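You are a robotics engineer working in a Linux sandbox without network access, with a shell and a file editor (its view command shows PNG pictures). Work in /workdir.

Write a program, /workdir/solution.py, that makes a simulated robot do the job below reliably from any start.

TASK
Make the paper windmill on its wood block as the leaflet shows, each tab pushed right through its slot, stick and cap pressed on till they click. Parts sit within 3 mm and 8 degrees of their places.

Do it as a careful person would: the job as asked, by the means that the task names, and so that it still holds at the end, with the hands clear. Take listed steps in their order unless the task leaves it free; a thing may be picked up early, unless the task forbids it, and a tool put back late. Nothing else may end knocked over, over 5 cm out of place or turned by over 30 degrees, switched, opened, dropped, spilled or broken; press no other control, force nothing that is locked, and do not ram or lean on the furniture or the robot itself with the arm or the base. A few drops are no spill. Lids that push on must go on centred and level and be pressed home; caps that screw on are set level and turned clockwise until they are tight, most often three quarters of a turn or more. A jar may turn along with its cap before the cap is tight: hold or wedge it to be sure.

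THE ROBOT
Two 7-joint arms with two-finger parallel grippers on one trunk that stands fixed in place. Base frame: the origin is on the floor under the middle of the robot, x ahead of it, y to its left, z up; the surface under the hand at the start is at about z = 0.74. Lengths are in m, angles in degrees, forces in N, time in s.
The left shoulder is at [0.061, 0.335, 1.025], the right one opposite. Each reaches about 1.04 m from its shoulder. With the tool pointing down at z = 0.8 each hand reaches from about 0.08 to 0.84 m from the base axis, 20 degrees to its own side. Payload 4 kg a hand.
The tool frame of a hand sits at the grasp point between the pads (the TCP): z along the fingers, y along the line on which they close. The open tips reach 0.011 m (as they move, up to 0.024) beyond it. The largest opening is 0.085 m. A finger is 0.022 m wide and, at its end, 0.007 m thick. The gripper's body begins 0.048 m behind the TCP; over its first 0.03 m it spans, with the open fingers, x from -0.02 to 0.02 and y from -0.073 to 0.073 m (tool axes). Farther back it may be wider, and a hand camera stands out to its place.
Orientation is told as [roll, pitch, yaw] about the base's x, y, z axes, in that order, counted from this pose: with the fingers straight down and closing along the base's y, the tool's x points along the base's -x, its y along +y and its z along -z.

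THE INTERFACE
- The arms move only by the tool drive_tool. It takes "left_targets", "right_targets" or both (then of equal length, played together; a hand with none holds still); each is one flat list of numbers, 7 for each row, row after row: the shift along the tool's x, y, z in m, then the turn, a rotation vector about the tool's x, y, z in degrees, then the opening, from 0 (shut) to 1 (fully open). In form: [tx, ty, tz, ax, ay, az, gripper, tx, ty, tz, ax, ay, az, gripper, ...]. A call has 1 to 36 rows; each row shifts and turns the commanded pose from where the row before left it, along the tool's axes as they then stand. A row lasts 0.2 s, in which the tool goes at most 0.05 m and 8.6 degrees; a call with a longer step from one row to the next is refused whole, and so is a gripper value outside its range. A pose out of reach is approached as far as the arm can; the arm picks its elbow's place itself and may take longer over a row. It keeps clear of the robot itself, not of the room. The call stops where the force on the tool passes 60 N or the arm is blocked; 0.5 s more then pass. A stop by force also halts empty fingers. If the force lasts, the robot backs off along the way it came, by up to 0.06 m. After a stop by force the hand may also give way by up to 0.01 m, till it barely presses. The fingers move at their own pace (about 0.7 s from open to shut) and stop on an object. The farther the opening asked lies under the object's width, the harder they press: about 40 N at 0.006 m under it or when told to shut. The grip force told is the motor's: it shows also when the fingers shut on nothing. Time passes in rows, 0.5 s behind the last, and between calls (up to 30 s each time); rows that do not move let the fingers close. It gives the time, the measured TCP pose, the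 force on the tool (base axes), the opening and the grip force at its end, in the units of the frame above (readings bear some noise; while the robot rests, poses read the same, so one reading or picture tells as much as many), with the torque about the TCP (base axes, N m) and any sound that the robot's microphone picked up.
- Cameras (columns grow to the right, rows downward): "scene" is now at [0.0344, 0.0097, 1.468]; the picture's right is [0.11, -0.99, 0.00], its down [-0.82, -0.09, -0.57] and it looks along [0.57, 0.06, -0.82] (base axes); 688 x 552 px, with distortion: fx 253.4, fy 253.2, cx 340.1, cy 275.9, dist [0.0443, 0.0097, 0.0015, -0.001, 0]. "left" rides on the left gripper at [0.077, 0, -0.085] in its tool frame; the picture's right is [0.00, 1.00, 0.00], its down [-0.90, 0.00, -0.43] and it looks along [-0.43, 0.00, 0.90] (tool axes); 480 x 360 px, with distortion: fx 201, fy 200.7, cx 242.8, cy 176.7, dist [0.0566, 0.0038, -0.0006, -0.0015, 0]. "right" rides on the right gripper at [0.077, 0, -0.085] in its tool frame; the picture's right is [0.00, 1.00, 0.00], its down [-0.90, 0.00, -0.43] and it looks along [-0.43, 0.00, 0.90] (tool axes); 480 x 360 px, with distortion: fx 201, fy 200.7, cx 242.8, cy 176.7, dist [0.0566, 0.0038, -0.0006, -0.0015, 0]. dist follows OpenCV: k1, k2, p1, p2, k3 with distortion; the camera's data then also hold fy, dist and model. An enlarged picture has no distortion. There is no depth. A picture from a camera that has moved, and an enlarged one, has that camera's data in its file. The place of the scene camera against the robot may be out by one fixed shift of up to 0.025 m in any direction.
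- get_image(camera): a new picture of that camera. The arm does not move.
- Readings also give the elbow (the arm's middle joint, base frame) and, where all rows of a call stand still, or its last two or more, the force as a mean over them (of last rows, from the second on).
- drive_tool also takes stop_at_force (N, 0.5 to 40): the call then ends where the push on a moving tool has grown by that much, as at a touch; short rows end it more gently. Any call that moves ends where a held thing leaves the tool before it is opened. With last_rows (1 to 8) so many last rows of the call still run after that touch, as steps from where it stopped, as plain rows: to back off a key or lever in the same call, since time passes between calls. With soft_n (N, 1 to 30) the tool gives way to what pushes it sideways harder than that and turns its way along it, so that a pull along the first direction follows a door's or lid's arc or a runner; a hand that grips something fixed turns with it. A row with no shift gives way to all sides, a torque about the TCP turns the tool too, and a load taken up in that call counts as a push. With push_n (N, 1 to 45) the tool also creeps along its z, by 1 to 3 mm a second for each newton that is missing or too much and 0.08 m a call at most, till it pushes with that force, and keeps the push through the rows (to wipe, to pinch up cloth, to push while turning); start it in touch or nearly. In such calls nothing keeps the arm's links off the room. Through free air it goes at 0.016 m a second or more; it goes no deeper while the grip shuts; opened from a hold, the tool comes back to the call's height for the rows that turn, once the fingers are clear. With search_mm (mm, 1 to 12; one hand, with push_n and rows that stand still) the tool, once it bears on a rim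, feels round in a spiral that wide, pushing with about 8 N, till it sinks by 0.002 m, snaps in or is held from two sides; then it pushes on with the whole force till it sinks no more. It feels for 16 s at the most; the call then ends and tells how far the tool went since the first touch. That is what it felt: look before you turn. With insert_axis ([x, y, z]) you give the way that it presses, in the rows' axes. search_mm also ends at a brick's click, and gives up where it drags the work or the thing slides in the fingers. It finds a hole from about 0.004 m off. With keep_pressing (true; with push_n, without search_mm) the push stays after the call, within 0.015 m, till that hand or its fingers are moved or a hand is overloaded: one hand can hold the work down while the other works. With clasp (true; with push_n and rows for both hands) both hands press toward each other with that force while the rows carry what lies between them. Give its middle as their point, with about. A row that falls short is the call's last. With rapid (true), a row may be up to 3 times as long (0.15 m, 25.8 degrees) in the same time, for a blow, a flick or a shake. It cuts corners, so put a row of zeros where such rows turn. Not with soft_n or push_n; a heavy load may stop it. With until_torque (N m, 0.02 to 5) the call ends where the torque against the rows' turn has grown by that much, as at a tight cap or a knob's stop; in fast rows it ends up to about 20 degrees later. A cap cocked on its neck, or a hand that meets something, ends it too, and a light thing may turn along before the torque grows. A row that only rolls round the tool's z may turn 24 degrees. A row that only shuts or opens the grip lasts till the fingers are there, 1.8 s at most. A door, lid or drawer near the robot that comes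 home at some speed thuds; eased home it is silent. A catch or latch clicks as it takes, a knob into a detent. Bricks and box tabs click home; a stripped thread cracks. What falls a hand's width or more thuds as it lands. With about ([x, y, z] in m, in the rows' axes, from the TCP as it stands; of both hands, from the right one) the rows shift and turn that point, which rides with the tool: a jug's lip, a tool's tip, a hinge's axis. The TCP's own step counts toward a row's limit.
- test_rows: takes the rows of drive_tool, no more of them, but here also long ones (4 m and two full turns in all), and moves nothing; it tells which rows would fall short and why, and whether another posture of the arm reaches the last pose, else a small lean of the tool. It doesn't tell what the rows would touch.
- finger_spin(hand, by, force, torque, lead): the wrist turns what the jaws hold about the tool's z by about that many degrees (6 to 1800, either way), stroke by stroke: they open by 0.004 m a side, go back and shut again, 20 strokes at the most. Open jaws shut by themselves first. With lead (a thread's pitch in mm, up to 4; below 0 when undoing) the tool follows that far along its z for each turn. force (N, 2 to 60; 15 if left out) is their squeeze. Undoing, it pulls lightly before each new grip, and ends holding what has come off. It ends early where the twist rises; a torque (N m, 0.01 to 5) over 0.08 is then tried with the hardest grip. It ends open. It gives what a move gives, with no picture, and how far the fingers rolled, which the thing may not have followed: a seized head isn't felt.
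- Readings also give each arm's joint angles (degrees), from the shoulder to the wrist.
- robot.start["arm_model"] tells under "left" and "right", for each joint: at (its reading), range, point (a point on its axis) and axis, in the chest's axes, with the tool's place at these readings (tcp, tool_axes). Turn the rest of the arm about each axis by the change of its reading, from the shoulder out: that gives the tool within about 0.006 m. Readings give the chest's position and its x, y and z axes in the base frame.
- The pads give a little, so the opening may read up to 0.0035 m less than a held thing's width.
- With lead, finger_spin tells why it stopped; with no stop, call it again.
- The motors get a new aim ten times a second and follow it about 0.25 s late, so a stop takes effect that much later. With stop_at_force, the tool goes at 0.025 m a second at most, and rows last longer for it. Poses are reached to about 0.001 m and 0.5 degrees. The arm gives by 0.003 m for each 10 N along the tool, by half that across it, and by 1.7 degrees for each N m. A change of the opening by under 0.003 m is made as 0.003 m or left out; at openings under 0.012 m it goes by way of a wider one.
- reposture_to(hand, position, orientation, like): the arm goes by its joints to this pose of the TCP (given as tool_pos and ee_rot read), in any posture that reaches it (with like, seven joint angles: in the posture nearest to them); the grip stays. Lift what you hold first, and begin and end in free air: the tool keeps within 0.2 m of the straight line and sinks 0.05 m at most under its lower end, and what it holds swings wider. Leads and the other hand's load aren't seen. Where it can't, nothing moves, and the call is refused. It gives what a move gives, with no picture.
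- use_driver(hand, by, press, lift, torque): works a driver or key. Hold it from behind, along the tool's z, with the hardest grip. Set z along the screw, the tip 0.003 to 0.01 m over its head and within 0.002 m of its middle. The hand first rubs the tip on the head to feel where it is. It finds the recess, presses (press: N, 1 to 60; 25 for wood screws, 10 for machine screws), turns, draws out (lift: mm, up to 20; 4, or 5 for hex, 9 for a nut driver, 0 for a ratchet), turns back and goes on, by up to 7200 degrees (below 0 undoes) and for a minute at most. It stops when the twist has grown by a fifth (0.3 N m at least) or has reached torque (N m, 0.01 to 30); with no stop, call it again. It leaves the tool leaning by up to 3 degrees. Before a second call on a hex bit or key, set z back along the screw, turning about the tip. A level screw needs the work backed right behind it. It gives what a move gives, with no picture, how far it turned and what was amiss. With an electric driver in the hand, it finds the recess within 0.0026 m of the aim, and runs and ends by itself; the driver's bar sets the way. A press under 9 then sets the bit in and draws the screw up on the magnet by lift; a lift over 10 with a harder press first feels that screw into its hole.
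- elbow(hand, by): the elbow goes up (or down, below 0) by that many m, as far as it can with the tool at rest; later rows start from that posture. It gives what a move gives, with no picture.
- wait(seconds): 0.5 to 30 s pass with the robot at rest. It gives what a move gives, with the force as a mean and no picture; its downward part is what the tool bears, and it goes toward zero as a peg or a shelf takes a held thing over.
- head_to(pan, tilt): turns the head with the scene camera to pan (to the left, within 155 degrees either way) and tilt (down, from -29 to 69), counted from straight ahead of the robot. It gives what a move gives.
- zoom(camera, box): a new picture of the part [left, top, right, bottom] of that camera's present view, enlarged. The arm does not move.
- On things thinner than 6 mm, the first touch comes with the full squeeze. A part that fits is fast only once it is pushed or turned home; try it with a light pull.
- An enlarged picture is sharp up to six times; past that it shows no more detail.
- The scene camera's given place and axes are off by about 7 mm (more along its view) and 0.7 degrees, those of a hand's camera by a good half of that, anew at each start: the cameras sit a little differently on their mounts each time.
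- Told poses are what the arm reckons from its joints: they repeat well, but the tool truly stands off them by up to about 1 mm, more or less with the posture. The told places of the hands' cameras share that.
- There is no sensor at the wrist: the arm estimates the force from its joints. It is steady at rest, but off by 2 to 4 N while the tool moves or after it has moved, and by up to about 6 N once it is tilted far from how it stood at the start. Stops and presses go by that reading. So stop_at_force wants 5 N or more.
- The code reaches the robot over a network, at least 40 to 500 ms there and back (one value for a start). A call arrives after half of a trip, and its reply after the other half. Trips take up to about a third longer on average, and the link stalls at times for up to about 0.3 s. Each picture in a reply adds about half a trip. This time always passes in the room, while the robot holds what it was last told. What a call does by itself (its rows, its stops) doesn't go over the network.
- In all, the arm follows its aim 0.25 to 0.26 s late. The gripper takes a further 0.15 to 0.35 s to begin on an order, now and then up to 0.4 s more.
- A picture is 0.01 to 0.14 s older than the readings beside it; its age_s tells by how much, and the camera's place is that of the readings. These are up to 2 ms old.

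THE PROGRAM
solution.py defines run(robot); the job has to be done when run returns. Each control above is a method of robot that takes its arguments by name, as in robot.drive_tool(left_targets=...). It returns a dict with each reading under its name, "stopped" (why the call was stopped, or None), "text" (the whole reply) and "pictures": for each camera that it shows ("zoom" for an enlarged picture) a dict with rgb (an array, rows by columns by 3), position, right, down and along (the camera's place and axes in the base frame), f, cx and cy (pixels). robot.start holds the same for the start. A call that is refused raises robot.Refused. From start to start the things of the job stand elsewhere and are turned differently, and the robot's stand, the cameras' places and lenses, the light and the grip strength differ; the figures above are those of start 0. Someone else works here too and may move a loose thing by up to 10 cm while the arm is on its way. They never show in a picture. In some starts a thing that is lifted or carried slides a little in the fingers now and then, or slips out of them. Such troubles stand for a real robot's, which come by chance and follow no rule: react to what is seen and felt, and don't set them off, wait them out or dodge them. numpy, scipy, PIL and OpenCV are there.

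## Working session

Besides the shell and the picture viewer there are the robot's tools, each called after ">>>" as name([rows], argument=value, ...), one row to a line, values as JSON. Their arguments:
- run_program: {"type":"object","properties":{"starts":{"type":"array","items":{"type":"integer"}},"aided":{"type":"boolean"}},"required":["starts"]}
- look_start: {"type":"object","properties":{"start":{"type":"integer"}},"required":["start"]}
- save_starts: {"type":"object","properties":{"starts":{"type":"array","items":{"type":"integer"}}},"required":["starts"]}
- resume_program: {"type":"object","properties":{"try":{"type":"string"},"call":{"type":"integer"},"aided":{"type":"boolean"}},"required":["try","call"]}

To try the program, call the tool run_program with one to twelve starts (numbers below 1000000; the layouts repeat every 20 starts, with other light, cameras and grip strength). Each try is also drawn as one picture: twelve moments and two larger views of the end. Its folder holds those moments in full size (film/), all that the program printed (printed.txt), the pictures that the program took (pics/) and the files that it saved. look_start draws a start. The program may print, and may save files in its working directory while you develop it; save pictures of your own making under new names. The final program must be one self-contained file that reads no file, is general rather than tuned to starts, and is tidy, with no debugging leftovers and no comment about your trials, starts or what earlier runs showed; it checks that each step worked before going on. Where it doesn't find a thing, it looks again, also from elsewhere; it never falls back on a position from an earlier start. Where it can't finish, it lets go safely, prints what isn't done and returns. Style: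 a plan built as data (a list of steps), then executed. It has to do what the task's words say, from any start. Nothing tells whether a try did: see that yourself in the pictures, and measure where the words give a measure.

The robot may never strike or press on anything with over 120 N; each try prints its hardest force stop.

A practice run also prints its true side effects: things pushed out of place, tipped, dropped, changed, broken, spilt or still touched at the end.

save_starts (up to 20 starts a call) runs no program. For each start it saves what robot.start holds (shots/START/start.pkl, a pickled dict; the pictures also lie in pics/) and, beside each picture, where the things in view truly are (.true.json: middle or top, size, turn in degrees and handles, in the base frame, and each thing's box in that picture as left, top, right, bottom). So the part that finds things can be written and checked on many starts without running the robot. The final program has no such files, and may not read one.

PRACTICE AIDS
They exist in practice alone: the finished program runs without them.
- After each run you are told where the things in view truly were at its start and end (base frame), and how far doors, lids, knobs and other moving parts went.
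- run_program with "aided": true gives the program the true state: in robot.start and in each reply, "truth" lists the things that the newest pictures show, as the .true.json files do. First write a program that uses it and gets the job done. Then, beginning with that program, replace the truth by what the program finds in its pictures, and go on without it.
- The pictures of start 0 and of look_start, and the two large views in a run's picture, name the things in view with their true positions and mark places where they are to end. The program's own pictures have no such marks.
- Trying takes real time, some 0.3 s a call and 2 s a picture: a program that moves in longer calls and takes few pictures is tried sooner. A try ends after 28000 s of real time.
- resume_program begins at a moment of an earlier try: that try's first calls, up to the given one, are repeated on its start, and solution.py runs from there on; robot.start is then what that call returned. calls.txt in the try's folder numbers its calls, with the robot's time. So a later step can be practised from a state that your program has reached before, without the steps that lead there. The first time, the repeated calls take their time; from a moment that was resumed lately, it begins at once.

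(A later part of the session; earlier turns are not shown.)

View /tmp/m_scene0.png

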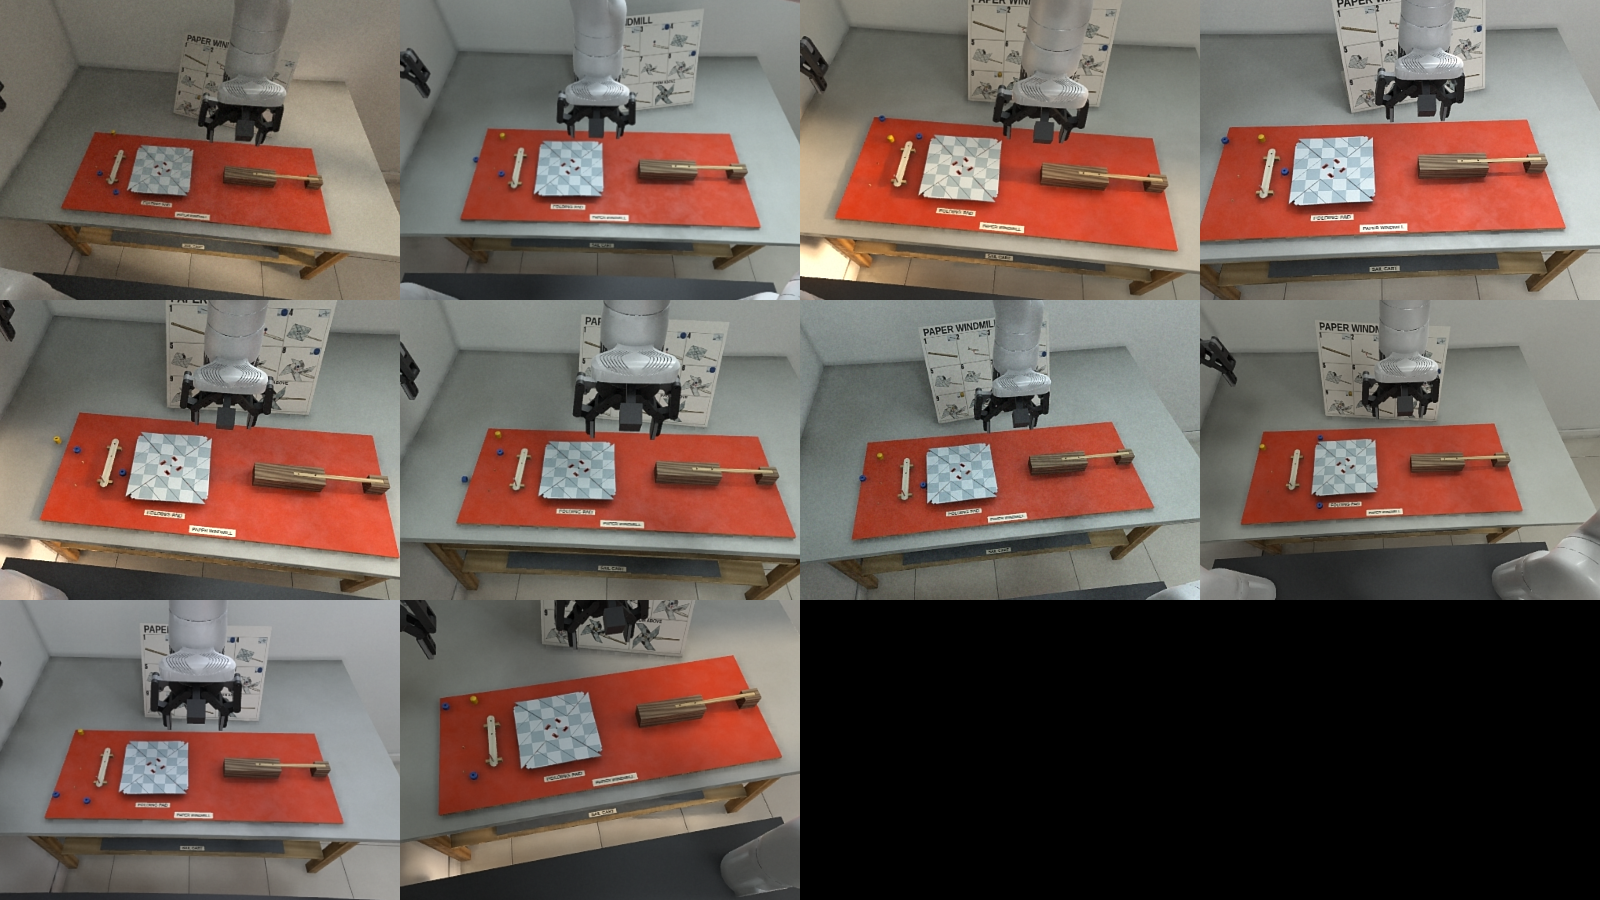

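View /tmp/m_scene1.png

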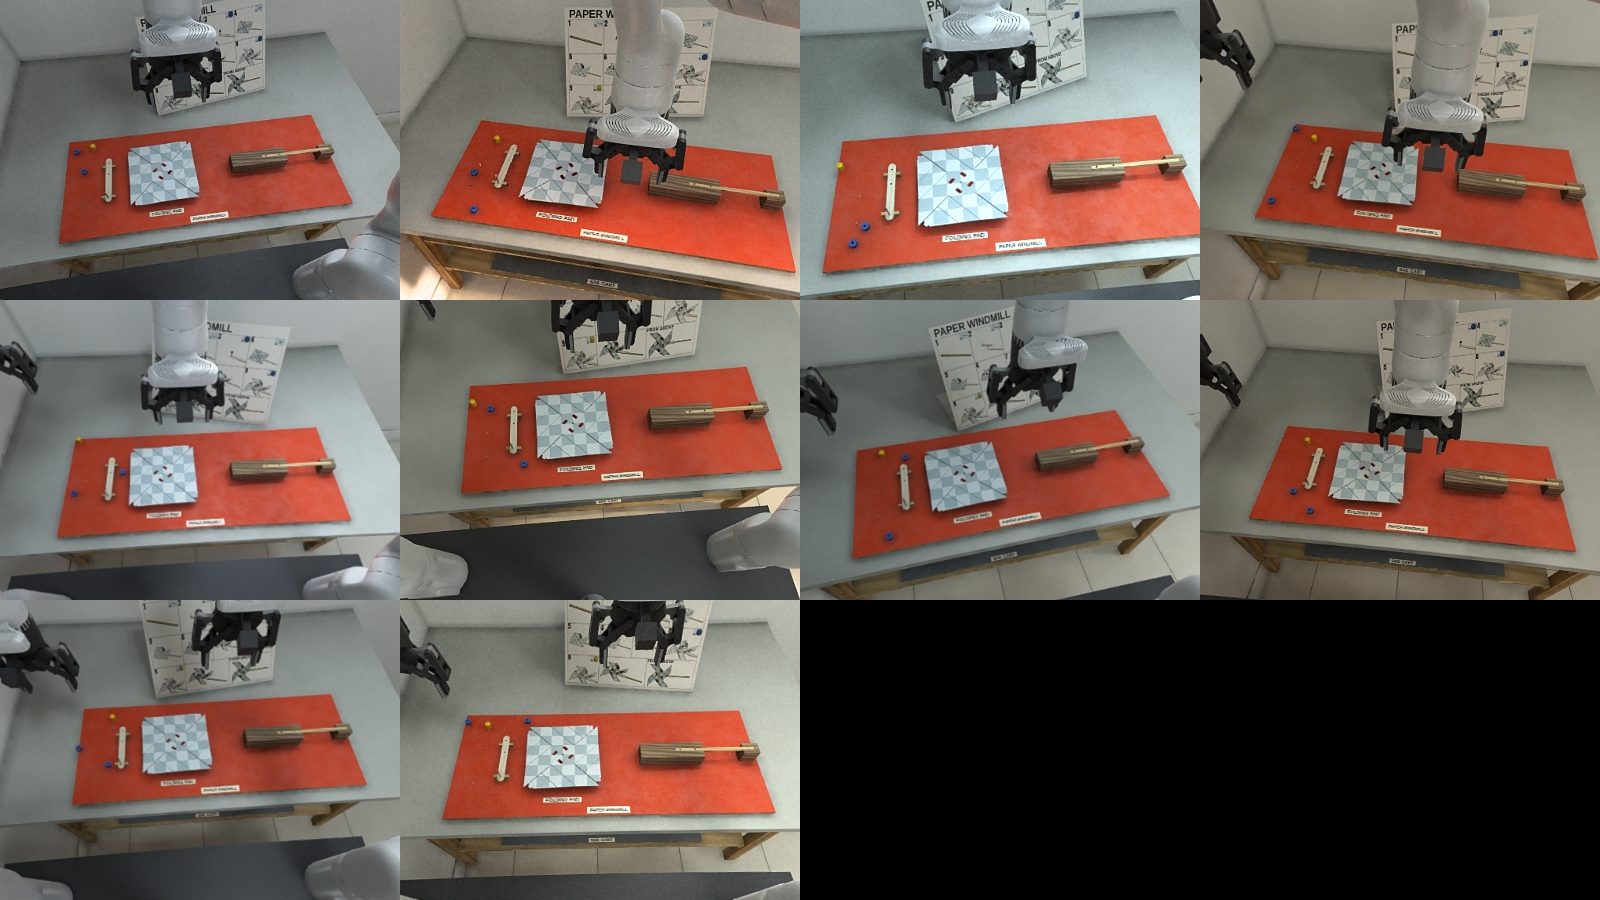

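```bash
mkdir -p /workdir/dev; cd /workdir; cat > dev/base.py <<'E'
import numpy as np, json, pickle
from PIL import Image
from scipy.spatial.transform import Rotation as Rot
R0 = np.diag([-1., 1., -1.])
def rpy(r=0,p=0,y=0): return Rot.from_euler('xyz',[r,p,y],degrees=True).as_matrix()@R0
def torpy(R): return Rot.from_matrix(R@R0.T).as_euler('xyz',degrees=True)
class B:
    def __init__(s, robot):
        s.r=robot; s.last=robot.start; s.g={'left':1.0,'right':1.0}
    def pose(s,h):
        return np.array(s.last[h+'_tool_pos']), rpy(*s.last[h+'_ee_rot'])
    def rows(s,h,wps,step=0.04,ang=8.0):
        p,R=s.pose(h); rows=[]
        for (q,Q,g) in wps:
            q=p if q is None else np.array(q,float); Q=R if Q is None else Q
            if g is None: g=s.g[h]
            s.g[h]=g
            rv=Rot.from_matrix(R.T@Q).as_rotvec()
            n=max(1,int(np.ceil(max(np.linalg.norm(q-p)/step,np.degrees(np.linalg.norm(rv))/ang))))
            d=(q-p)/n; dR=Rot.from_rotvec(rv/n).as_matrix()
            for i in range(n):
                rows.append(list(R.T@d)+list(np.degrees(rv/n))+[g]); R=R@dR
            p=q
        return rows
    def go(s,h,p=None,R=None,g=None,step=0.04,ang=8.0,**kw):
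        return s.path(h,[(p,R,g)],step,ang,**kw)
    def path(s,h,wps,step=0.04,ang=8.0,**kw):
        rows=s.rows(h,wps,step,ang)
        for i in range(0,len(rows),36):
            s.last=s.r.drive_tool(**{h+'_targets':[float(v) for r in rows[i:i+36] for v in r]},**kw)
            if s.last['stopped']: break
        s.show(h)
        return s.last
    def show(s,h):
        l=s.last
        print(h,'t',l['t'],l[h+'_tool_pos'],l[h+'_ee_rot'],'F',l[h+'_wrist_force'],'w',l[h+'_grip_width'],l[h+'_finger_force'],'J',l[h+'_joint angles'],l['stopped'],[x for x in l['text'].split('\n') if 'sound' in x.lower() or 'hear' in x.lower()])
    def pic(s,cam,name,box=None):
        r=s.r.zoom(camera=cam,box=box) if box else s.r.get_image(camera=cam)
        p=r['pictures']['zoom' if box else cam]
        Image.fromarray(p['rgb']).save(name+'.png')
        pickle.dump((p,r.get('truth')),open(name+'.pkl','wb'))
        return p
E
cat > dev/e1.py <<'E'
def run(robot):
    b=B(robot)
    r=b.go('right',[0.35,-0.45,1.1],rpy())
    print(r['text']); print(r.keys(), r['pictures'].keys())
    b.pic('scene','s0')
    b.pic('scene','leaf',[290,80,450,230])
    # leaflet from the hand
    b.go('right',[0.58,-0.047,0.98],rpy(0,-45,0))
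    b.pic('right','h0')
    b.pic('right','h0z',[60,30,420,300])
    b.go('right',[0.40,-0.3,0.90],rpy(0,0,0))
    b.pic('right','h1')
    b.go('left',[0.425,0.115,0.88],rpy(0,0,0))
    b.pic('left','c0')
    b.pic('left','c0z',[180,100,300,190])
    b.go('left',[0.425,0.29,0.87],rpy(0,0,0))
    b.pic('left','st0')
E
cat dev/base.py dev/e1.py > solution.py
```

```text
(no output)
```

>>> run_program(starts=[4], aided=true)

```text
start 4: the program ran to its end; ended at 16 s after 13 calls; force stops 0; side effects: none; picture: runs/003_start4/film.png
truly, at the start (base frame, m): hub bead middle [0.46, 0.38, 0.757], turned -51.0 degrees; hub bead middle [0.402, 0.241, 0.757], turned 129.0 degrees; windmill card middle [0.425, 0.115, 0.776], turned -45.0 degrees; pinned stick middle [0.427, 0.28, 0.781], turned 0.0 degrees; pin cap middle [0.491, 0.447, 0.749], turned -54.0 degrees; windmill card fourth tip middle [0.371, 0.029, 0.776], turned to -0.0 degrees (shut 149.0, open 0.0); windmill card fourth vane middle [0.411, 0.043, 0.776], turned to -0.0 degrees (shut 80.0, open 0.0); paper windmill board middle [0.425, -0.005, 0.765], turned -90.0 degrees; windmill card third vane middle [0.353, 0.129, 0.776], turned to -0.0 degrees (shut 80.0, open 0.0); windmill card first tip middle [0.511, 0.061, 0.776], turned to -0.0 degrees (shut 149.0, open 0.0); windmill card first vane middle [0.497, 0.101, 0.776], turned to -0.0 degrees (shut 80.0, open 0.0); windmill card third tip middle [0.339, 0.169, 0.776], turned to -0.0 degrees (shut 149.0, open 0.0); windmill card second vane middle [0.439, 0.187, 0.776], turned to -0.0 degrees (shut 80.0, open 0.0); windmill card second tip middle [0.479, 0.201, 0.776], turned to -0.0 degrees (shut 149.0, open 0.0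); bamboo handle middle [0.425, -0.298, 0.791], turned -90.0 degrees; paper windmill leaflet middle [0.748, -0.047, 0.873], turned -88.0 degrees
truly, at the end (base frame, m): hub bead middle [0.46, 0.38, 0.757], turned -51.0 degrees; hub bead middle [0.402, 0.241, 0.757], turned 129.0 degrees; windmill card middle [0.425, 0.115, 0.776], turned -45.0 degrees; pinned stick middle [0.427, 0.28, 0.781], turned 0.0 degrees; pin cap middle [0.491, 0.447, 0.749], turned -54.0 degrees; bamboo handle middle [0.425, -0.298, 0.791], turned -90.0 degrees; windmill card second vane middle [0.439, 0.187, 0.776], turned to -0.0 degrees (shut 80.0, open 0.0); windmill card second tip middle [0.479, 0.201, 0.776], turned to -0.0 degrees (shut 149.0, open 0.0); windmill card third tip middle [0.339, 0.169, 0.776], turned to -0.0 degrees (shut 149.0, open 0.0); windmill card third vane middle [0.353, 0.129, 0.776], turned to -0.0 degrees (shut 80.0, open 0.0); windmill card first vane middle [0.497, 0.101, 0.776], turned to -0.0 degrees (shut 80.0, open 0.0); windmill card first tip middle [0.511, 0.061, 0.776], turned to -0.0 degrees (shut 149.0, open 0.0); windmill card fourth vane middle [0.411, 0.043, 0.776], turned to -0.0 degrees (shut 80.0, open 0.0); windmill card fourth tip middle [0.371, 0.029, 0.776], turned to -0.0 degrees (shut 149.0, open 0.0); paper windmill board middle [0.425, -0.005, 0.765], turned -90.0 degrees; paper windmill leaflet middle [0.748, -0.047, 0.873], turned -88.0 degrees
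truly, parts that move: windmill card fourth tip turns from 149 (shut) to 0 (open) degrees: -0 at the start, -0 to -0 on the way, -0 at the end; windmill card fourth vane turns from 80 (shut) to 0 (open) degrees: -0 at the start, -0 to -0 on the way, -0 at the end; windmill card third vane turns from 80 (shut) to 0 (open) degrees: -0 at the start, -0 to -0 on the way, -0 at the end; windmill card first tip turns from 149 (shut) to 0 (open) degrees: -0 at the start, -0 to -0 on the way, -0 at the end; windmill card first vane turns from 80 (shut) to 0 (open) degrees: -0 at the start, -0 to -0 on the way, -0 at the end; windmill card third tip turns from 149 (shut) to 0 (open) degrees: -0 at the start, -0 to -0 on the way, -0 at the end; windmill card second vane turns from 80 (shut) to 0 (open) degrees: -0 at the start, -0 to -0 on the way, -0 at the end; windmill card second tip turns from 149 (shut) to 0 (open) degrees: -0 at the start, -0 to -0 on the way, -0 at the end
right t 4.2 [0.3502, -0.4509, 1.1002] [0.3, 0.0, 0.1] F [0.4, 0.5, -1.2] w 0.0851 0.0 J [77.9, -22.4, 75.1, 97.8, 21.3, 88.4, 175.6] None []
t: 4.2
left_tool_pos: [0.4861, 0.445, 1.0928]
left_ee_rot: [0.1, -0.1, -0.2]
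left_wrist_force: [-0.2, -0.6, 0.2]
left_torque: [0.11, 0.02, 0.14]
left_grip_width: 0.0851
left_finger_force: 0.0
left_joint angles: [25.6, 25.7, 65.9, 78.2, -23.3, 90.4, -142.1]
left_elbow: [0.2328, 0.257, 1.402]
right_tool_pos: [0.3502, -0.4509, 1.1002]
right_ee_rot: [0.3, 0.0, 0.1]
right_wrist_force: [0.4, 0.5, -1.2]
right_torque: [-0.27, 0.12, 0.05]
right_grip_width: 0.0851
right_finger_force: 0.0
right_joint angles: [77.9, -22.4, 75.1, 97.8, 21.3, 88.4, 175.6]
right_elbow: [0.037, -0.4832, 1.4158]
right joints allow a turn about the tool's z of: [360.0, -40.0]
chest position: [-0.0, -0.0, 1.0248]
chest axes: [[1.0, 0.0, 0.0], [0.0, 1.0, 0.0], [0.0, 0.0, 1.0]]
head pan, tilt: [5.9, 60.8]
dict_keys(['stopped', 'text', 't', 'left_tool_pos', 'left_ee_rot', 'left_wrist_force', 'left_torque', 'left_grip_width', 'left_finger_force', 'left_joint angles', 'left_elbow', 'right_tool_pos', 'right_ee_rot', 'right_wrist_force', 'right_torque', 'right_grip_width', 'right_finger_force', 'right_joint angles', 'right_elbow', "right joints allow a turn about the tool's z of", 'chest position', 'chest axes', 'head pan, tilt', 'truth', 'pictures']) dict_keys([])
right t 8.0 [0.5804, -0.0478, 0.9779] [-0.6, -44.9, 0.2] F [-0.3, 0.0, -2.1] w 0.0851 0.1 J [81.4, 34.0, 56.9, 107.6, -3.9, 14.6, 144.1] None []
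right t 10.8 [0.4008, -0.2997, 0.8998] [0.2, -0.1, 0.0] F [0.7, 0.6, -1.1] w 0.0851 0.0 J [4.9, 16.0, 0.3, 118.3, -0.4, 45.5, 175.7] None []
left t 13.6 [0.4251, 0.115, 0.8798] [0.3, -0.1, -0.2] F [0.0, 0.3, -2.2] w 0.0851 0.0 J [73.9, 42.7, 69.9, 106.7, -44.7, 64.1, -166.7] None []
left t 15.6 [0.4238, 0.2898, 0.87] [-0.5, -0.1, 0.1] F [-0.4, -1.0, 0.1] w 0.0851 0.1 J [52.5, 36.0, 68.9, 118.2, -42.4, 55.6, -140.8] None []
```

```bash
cd /workdir; ls -R runs/003_start4 | head -60; cat runs/003_start4/calls.txt
```

```text
runs/003_start4:
c0.pkl
c0.png
c0z.pkl
c0z.png
calls.txt
film
film.png
h0.pkl
h0.png
h0z.pkl
h0z.png
h1.pkl
h1.png
leaf.pkl
leaf.png
pics
printed.txt
s0.pkl
s0.png
solution.py
st0.pkl
st0.png

runs/003_start4/film:
00_0s.png
01_0s.png
02_4s.png
03_4s.png
04_4s.png
05_4s.png
06_11s.png
07_11s.png
08_11s.png
09_11s.png
10_16s.png
11_16s.png

runs/003_start4/pics:
000_left.json
000_left.png
000_right.json
000_right.png
000_scene.json
000_scene.png
002_scene.json
002_scene.png
003_zoom.json
003_zoom.png
005_right.json
005_right.png
006_zoom.json
006_zoom.png
009_right.json
009_right.png
011_left.json
011_left.png
012_zoom.json
012_zoom.png
014_left.json
1 4.2 s drive_tool
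2 4.2 s get_image
3 4.6 s zoom
4 8.0 s drive_tool
5 8.1 s get_image
6 8.3 s zoom
7 10.8 s drive_tool
8 10.9 s get_image
9 13.6 s drive_tool
10 13.7 s get_image
11 13.8 s zoom
12 15.6 s drive_tool
13 15.6 s get_image
```

View /workdir/runs/003_start4/leaf.png

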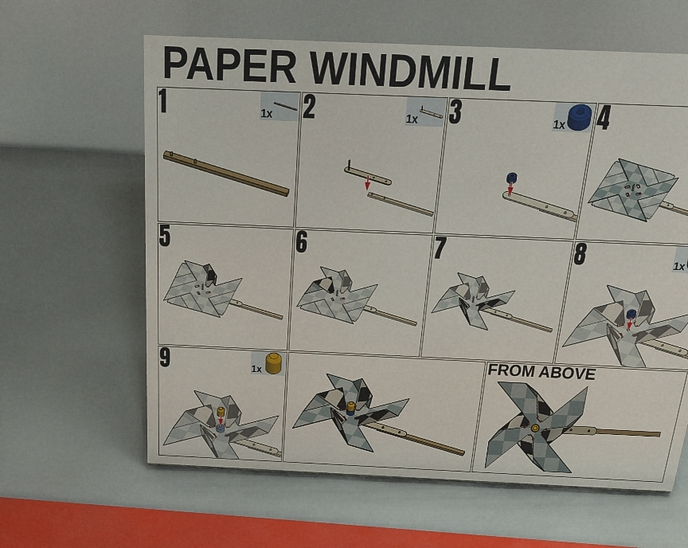

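View /workdir/runs/003_start4/h0z.png

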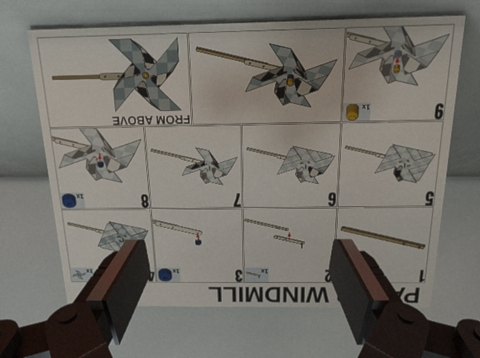

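```bash
cd /workdir; cat > dev/mont.py <<'E'
import sys
from PIL import Image
# usage: mont.py out cols scale rot files...
out=sys.argv[1]; cols=int(sys.argv[2]); sc=float(sys.argv[3]); rot=int(sys.argv[4]); fs=sys.argv[5:]
ims=[Image.open(f).convert('RGB') for f in fs]
ims=[i.rotate(rot,expand=True) if rot else i for i in ims]
ims=[i.resize((int(i.width*sc),int(i.height*sc)),Image.LANCZOS) for i in ims]
w=max(i.width for i in ims); h=max(i.height for i in ims)
M=Image.new('RGB',(w*cols,h*((len(ims)+cols-1)//cols)))
from PIL import ImageDraw
import os
for k,i in enumerate(ims):
    ImageDraw.Draw(i).text((3,3),os.path.basename(fs[k]),fill=(255,255,0))
    M.paste(i,((k%cols)*w,(k//cols)*h))
M.save(out)
E
cd runs/003_start4; python3 ../../dev/mont.py /tmp/m.png 2 1.5 0 c0.png c0z.png st0.png h1.png
```

```text
(no output)
```

View /tmp/m.png

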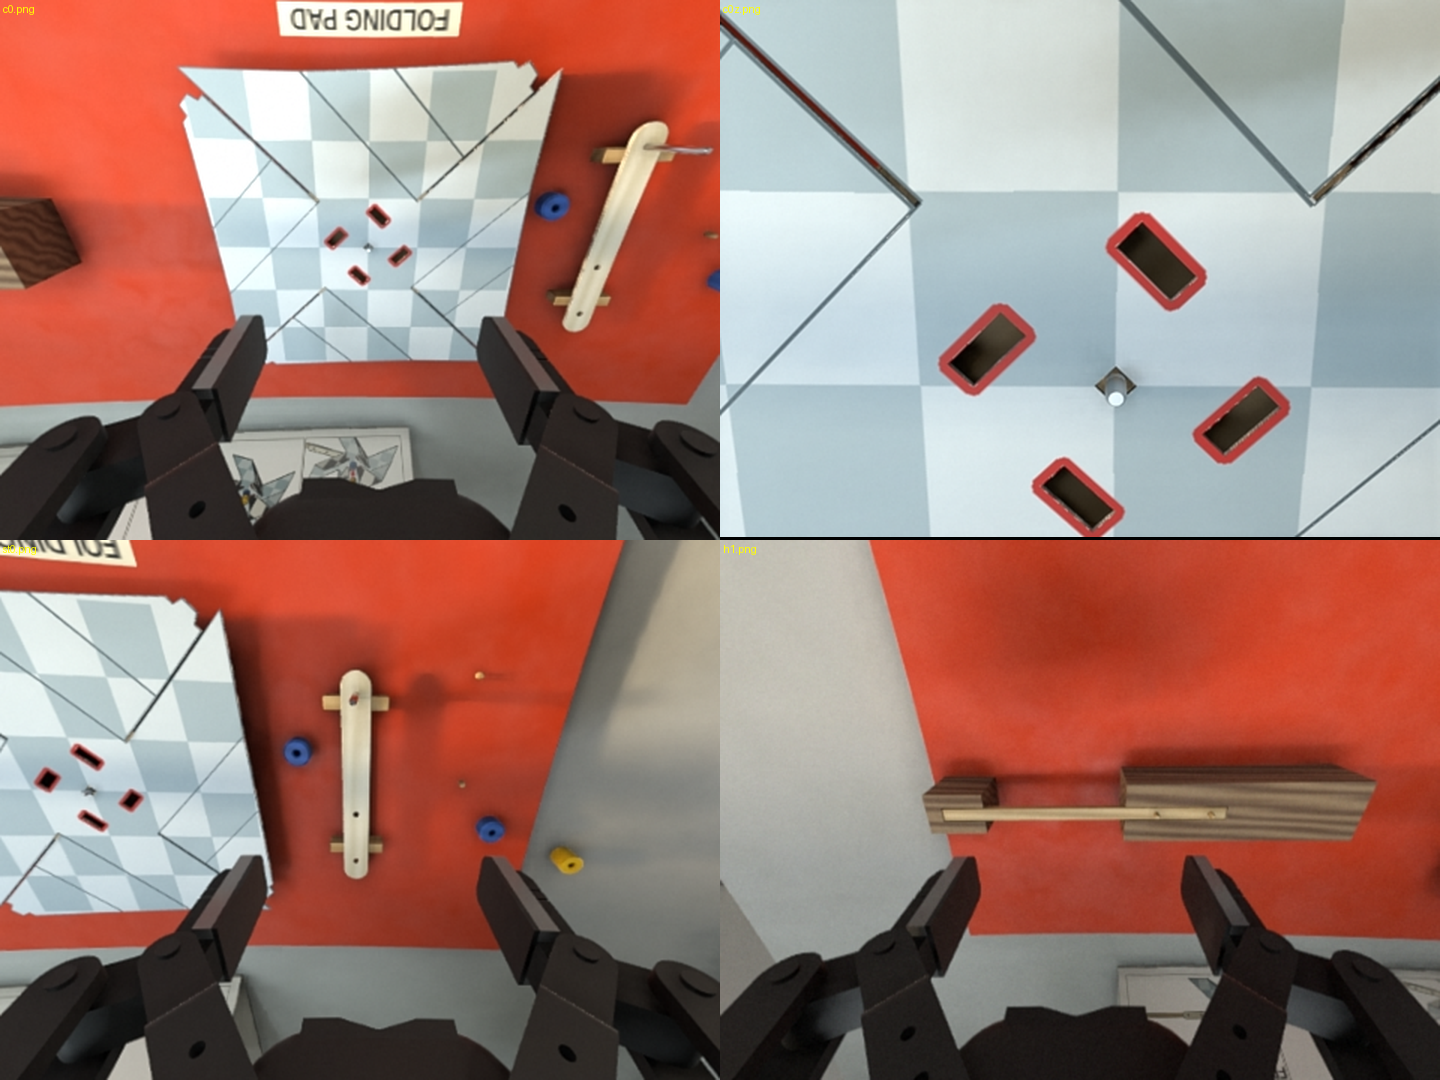

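```bash
cd /workdir; cat > dev/e2.py <<'E'
def run(robot):
    b=B(robot)
    b.go('right',[0.58,-0.047,0.98],rpy(0,-45,0))
    # panels in hand picture
    X=[88,172,228,310,385]
    k=0
    for (x0,y0,x1,y1) in [(310,180,385,240),(235,180,315,240),(165,180,245,240),(100,180,180,240),(315,122,395,190),(235,122,320,190),(165,122,245,190),(90,122,175,190),(315,50,410,125),(195,50,320,130),(85,50,205,130)]:
        b.pic('right','p%02d'%k,[x0,y0,x1,y1]); k+=1
    b.go('right',[0.60,-0.047,1.02],rpy(0,-45,0))
    b.pic('right','q0')
    b.pic('right','q1',[100,120,190,190])
    # side views of handle
    b.go('right',[0.40,-0.2,0.90],rpy(0,-30,0))
    b.go('right',[0.37,-0.2,0.815],rpy(0,-50,0))
    b.pic('right','hs0')
    b.pic('right','hs1',[120,120,360,300])
    b.go('right',[0.425,-0.21,0.85],rpy(0,0,0))
    b.pic('right','ht0')
    b.pic('right','ht1',[160,130,320,250])
    b.go('right',[0.40,-0.4,1.0],rpy(0,0,0))
    b.go('left',[0.30,0.115,0.90],rpy(0,-30,0))
    b.go('left',[0.28,0.115,0.80],rpy(0,-60,0))
    b.pic('left','cs0')
    b.pic('left','cs1',[120,150,360,330])
    b.go('left',[0.30,0.30,0.81],rpy(0,-55,0))
    b.pic('left','ss0')
    b.pic('left','ss1',[120,150,360,330])
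E
cat dev/base.py dev/e2.py > solution.py
```

```text
(no output)
```

>>> run_program(starts=[4])

```text
start 4: the program ran to its end; ended at 25 s after 30 calls; force stops 0; side effects: none; picture: runs/004_start4/film.png
truly, at the start (base frame, m): hub bead middle [0.46, 0.38, 0.757], turned -51.0 degrees; hub bead middle [0.402, 0.241, 0.757], turned 129.0 degrees; windmill card middle [0.425, 0.115, 0.776], turned -45.0 degrees; pinned stick middle [0.427, 0.28, 0.781], turned 0.0 degrees; pin cap middle [0.491, 0.447, 0.749], turned -54.0 degrees; windmill card fourth tip middle [0.371, 0.029, 0.776], turned to -0.0 degrees (shut 149.0, open 0.0); windmill card fourth vane middle [0.411, 0.043, 0.776], turned to -0.0 degrees (shut 80.0, open 0.0); paper windmill board middle [0.425, -0.005, 0.765], turned -90.0 degrees; windmill card third vane middle [0.353, 0.129, 0.776], turned to -0.0 degrees (shut 80.0, open 0.0); windmill card first tip middle [0.511, 0.061, 0.776], turned to -0.0 degrees (shut 149.0, open 0.0); windmill card first vane middle [0.497, 0.101, 0.776], turned to -0.0 degrees (shut 80.0, open 0.0); windmill card third tip middle [0.339, 0.169, 0.776], turned to -0.0 degrees (shut 149.0, open 0.0); windmill card second vane middle [0.439, 0.187, 0.776], turned to -0.0 degrees (shut 80.0, open 0.0); windmill card second tip middle [0.479, 0.201, 0.776], turned to -0.0 degrees (shut 149.0, open 0.0); bamboo handle middle [0.425, -0.298, 0.791], turned -90.0 degrees; paper windmill leaflet middle [0.748, -0.047, 0.873], turned -88.0 degrees
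truly, at the end (base frame, m): hub bead middle [0.46, 0.38, 0.757], turned -51.0 degrees; hub bead middle [0.402, 0.241, 0.757], turned 129.0 degrees; windmill card middle [0.425, 0.115, 0.776], turned -45.0 degrees; pinned stick middle [0.427, 0.28, 0.781], turned 0.0 degrees; pin cap middle [0.491, 0.447, 0.749], turned -54.0 degrees; windmill card third vane middle [0.353, 0.129, 0.776], turned to -0.0 degrees (shut 80.0, open 0.0); windmill card third tip middle [0.339, 0.169, 0.776], turned to -0.0 degrees (shut 149.0, open 0.0); windmill card fourth tip middle [0.371, 0.029, 0.776], turned to -0.0 degrees (shut 149.0, open 0.0); windmill card fourth vane middle [0.411, 0.043, 0.776], turned to -0.0 degrees (shut 80.0, open 0.0); windmill card second vane middle [0.439, 0.187, 0.776], turned to -0.0 degrees (shut 80.0, open 0.0); windmill card first vane middle [0.497, 0.101, 0.776], turned to -0.0 degrees (shut 80.0, open 0.0); windmill card second tip middle [0.479, 0.201, 0.776], turned to -0.0 degrees (shut 149.0, open 0.0); paper windmill board middle [0.425, -0.005, 0.765], turned -90.0 degrees; bamboo handle middle [0.425, -0.298, 0.791], turned -90.0 degrees; windmill card first tip middle [0.511, 0.061, 0.776], turned to -0.0 degrees (shut 149.0, open 0.0)
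truly, parts that move: windmill card fourth tip turns from 149 (shut) to 0 (open) degrees: -0 at the start, -0 to -0 on the way, -0 at the end; windmill card fourth vane turns from 80 (shut) to 0 (open) degrees: -0 at the start, -0 to -0 on the way, -0 at the end; windmill card third vane turns from 80 (shut) to 0 (open) degrees: -0 at the start, -0 to -0 on the way, -0 at the end; windmill card first tip turns from 149 (shut) to 0 (open) degrees: -0 at the start, -0 to -0 on the way, -0 at the end; windmill card first vane turns from 80 (shut) to 0 (open) degrees: -0 at the start, -0 to -0 on the way, -0 at the end; windmill card third tip turns from 149 (shut) to 0 (open) degrees: -0 at the start, -0 to -0 on the way, -0 at the end; windmill card second vane turns from 80 (shut) to 0 (open) degrees: -0 at the start, -0 to -0 on the way, -0 at the end; windmill card second tip turns from 149 (shut) to 0 (open) degrees: -0 at the start, -0 to -0 on the way, -0 at the end
right t 1.9 [0.5789, -0.0463, 0.9797] [-0.1, -44.9, 0.0] F [-1.6, -0.5, -0.9] w 0.0851 0.1 J [63.3, 26.3, 27.9, 107.1, 50.4, 21.3, 95.1] None []
right t 5.1 [0.6003, -0.0482, 1.0203] [-0.2, -45.1, 0.0] F [-0.3, -0.6, -1.6] w 0.0851 0.0 J [56.2, 23.7, 20.9, 100.6, 44.2, 27.6, 105.8] None []
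right t 7.7 [0.4004, -0.1994, 0.8996] [0.1, -30.1, 0.1] F [-0.5, -0.1, -1.9] w 0.0851 0.0 J [65.5, 10.1, 35.5, 141.5, 66.4, 10.1, 84.5] None []
right t 13.3 [0.3944, -0.1997, 0.8808] [0.3, -34.3, 0.1] F [0.1, -1.3, -0.5] w 0.0851 0.0 J [-16.0, 46.2, -85.6, 145.1, 95.3, 73.6, 47.1] None []
right t 15.3 [0.4258, -0.2098, 0.8505] [0.0, 0.1, -0.3] F [-0.2, -0.1, -0.2] w 0.0851 0.2 J [-28.1, 62.8, -87.1, 112.7, 65.4, 77.5, 98.5] None []
right t 17.9 [0.3994, -0.3997, 1.0005] [-0.2, -0.4, 0.2] F [-1.2, 0.4, -0.6] w 0.0851 0.0 J [-62.4, 56.8, -110.8, 105.2, 52.6, 98.1, 128.4] None []
left t 22.4 [0.3001, 0.116, 0.8997] [0.3, -30.3, 0.1] F [-0.1, 1.7, -2.0] w 0.0851 0.1 J [130.7, 49.5, 104.7, 141.4, -59.2, 37.4, -167.8] None []
left t 23.2 [0.2974, 0.115, 0.8862] [0.1, -33.9, 0.1] F [-0.4, 1.3, -3.2] w 0.0851 0.0 J [132.2, 51.7, 100.5, 144.7, -67.4, 31.7, -165.0] None []
left t 24.3 [0.2975, 0.115, 0.8862] [0.0, -33.9, 0.2] F [-0.5, 1.6, -3.2] w 0.0851 0.1 J [132.2, 51.6, 100.5, 144.6, -67.4, 31.7, -164.9] None []
```

```bash
cd /workdir/runs/004_start4; python3 ../../dev/mont.py /tmp/m.png 4 1 180 p0*.png p10.png; python3 ../../dev/mont.py /tmp/m2.png 3 1.2 0 hs0.png hs1.png ht0.png ht1.png cs0.png cs1.png
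```

```text
(no output)
```

View /tmp/m.png

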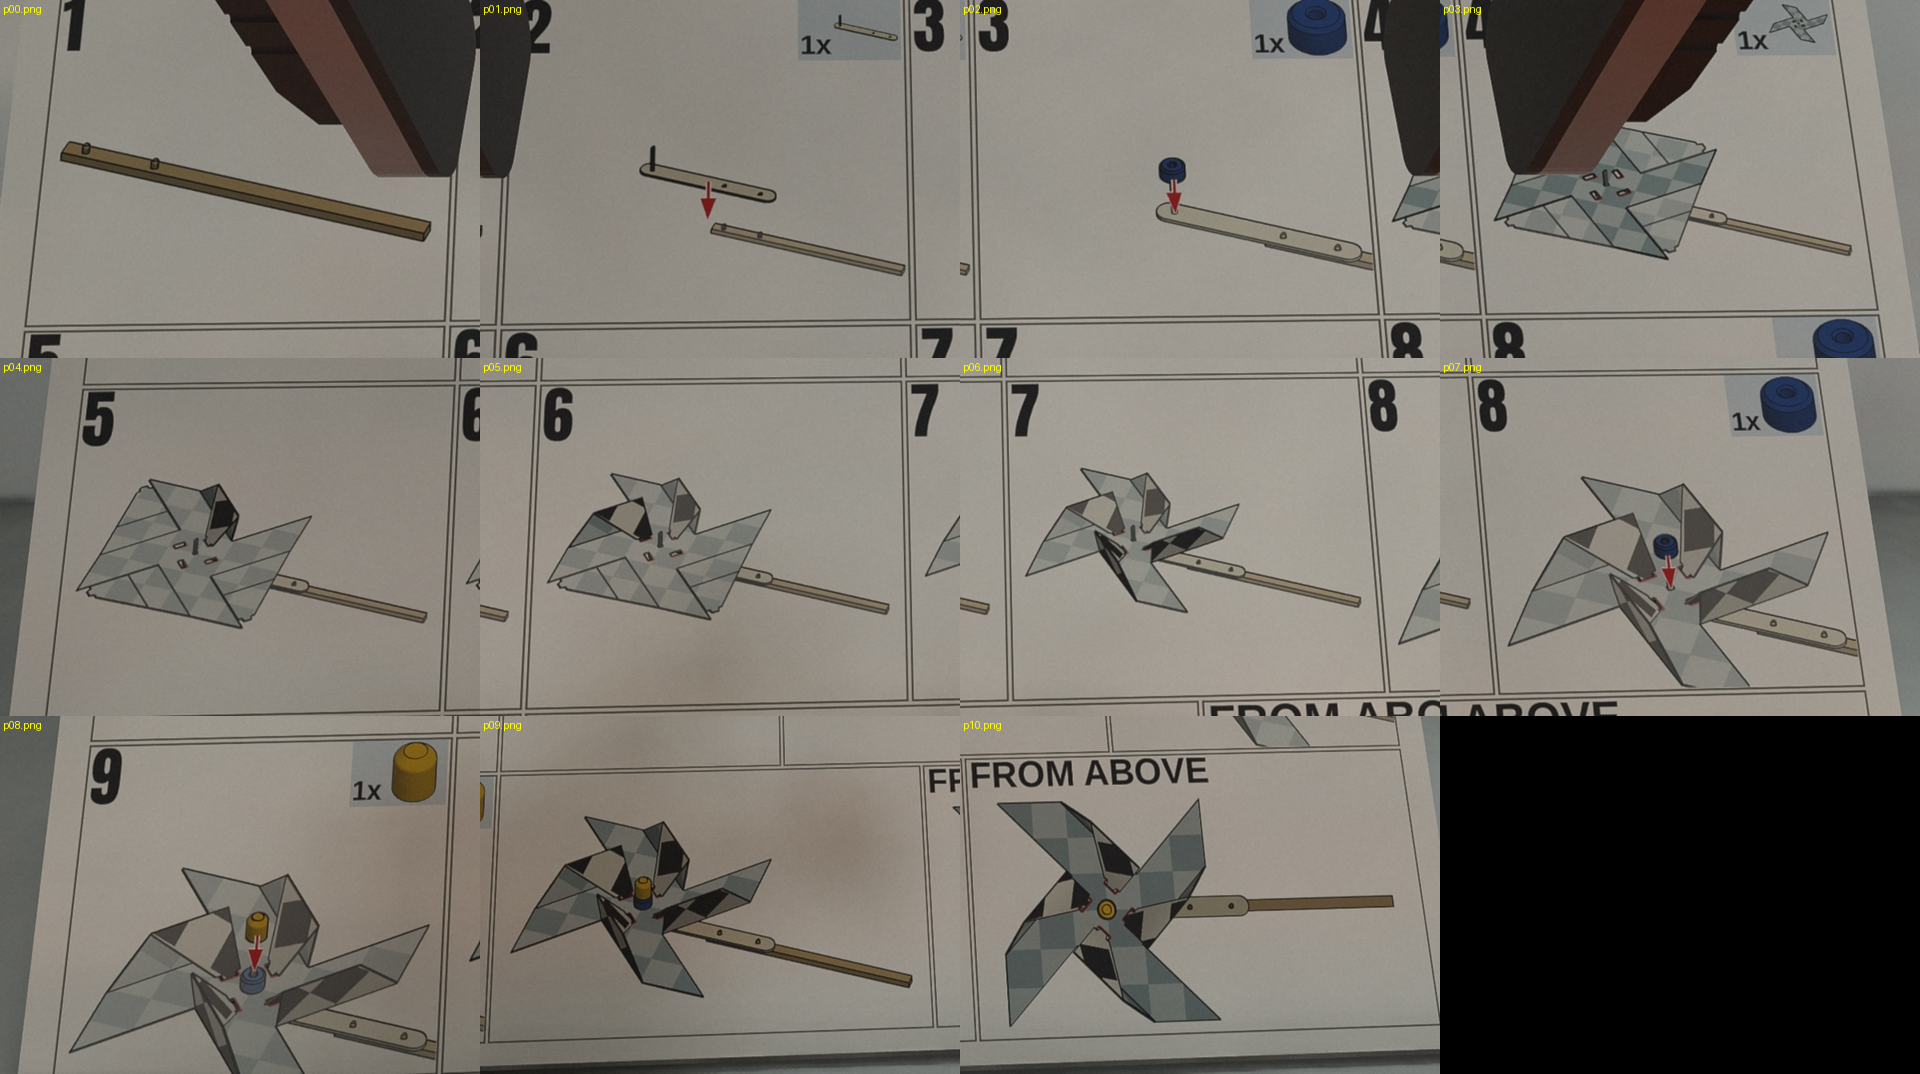

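View /tmp/m2.png

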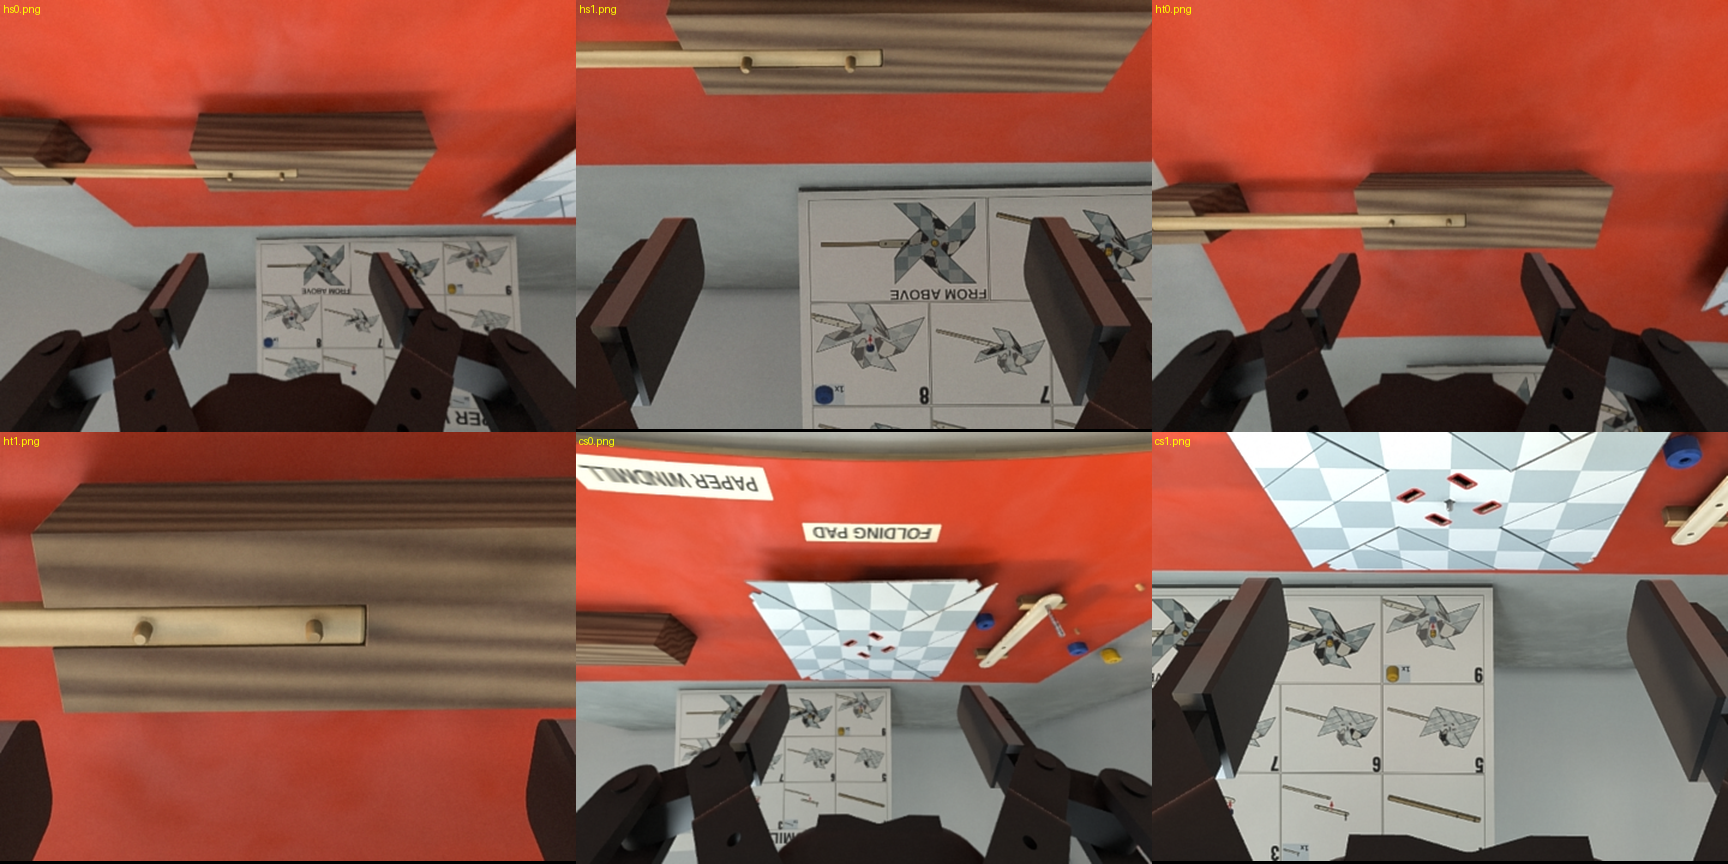

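```bash
cd /workdir; cat > dev/e3.py <<'E'
def run(robot):
    b=B(robot)
    cx,cy=0.575,0.115
    b.go('left',[0.40,0.5,1.05],rpy(0,0,0))
    # camera straight down over the card
    def camdown(h,x,y,z,yaw=0):
        R=rpy(0,25.4,yaw)
        b.go(h,np.array([x,y,z])-R@np.array([0.077,0,-0.085]),R)
    camdown('right',cx,cy,1.0)
    b.pic('right','t0')
    for i,(u,v) in enumerate([(0,0),(1,0),(0,1),(1,1)]):
        b.pic('right','t1%d'%i,[125+u*110,70+v*100,245+u*110,180+v*100])
    b.pic('right','t2',[200,145,286,209])
    b.go('right',[0.42,cy,0.88],rpy(0,-55,0))
    b.go('right',[0.44,cy,0.778],rpy(0,-55,0),step=0.02)
    b.pic('right','s0')
    b.pic('right','s1',[120,110,360,290])
    b.pic('right','s2',[200,170,290,240])
    b.go('right',[0.44,cy+0.165,0.778],rpy(0,-55,0),step=0.02)
    b.pic('right','s3',[140,130,340,280])
    b.go('right',[0.44,cy+0.165,0.85],rpy(0,-55,0),step=0.02)
    b.go('right',[0.47,cy-0.30,0.85],rpy(0,-55,20),step=0.02)
    b.go('right',[0.49,cy-0.30,0.812],rpy(0,-55,20),step=0.02)
    b.pic('right','s4')
    b.pic('right','s5',[120,130,300,265])
    b.go('right',[0.47,cy-0.30,0.95],rpy(0,-30,0))
    camdown('right',cx,cy-0.32,0.95)
    b.pic('right','t3')
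    b.pic('right','t4',[170,130,310,235])
    camdown('right',cx,cy+0.165,0.95)
    b.pic('right','t5')
    b.pic('right','t6',[120,85,360,265])
E
cat dev/base.py dev/e3.py > solution.py
```

```text
(no output)
```

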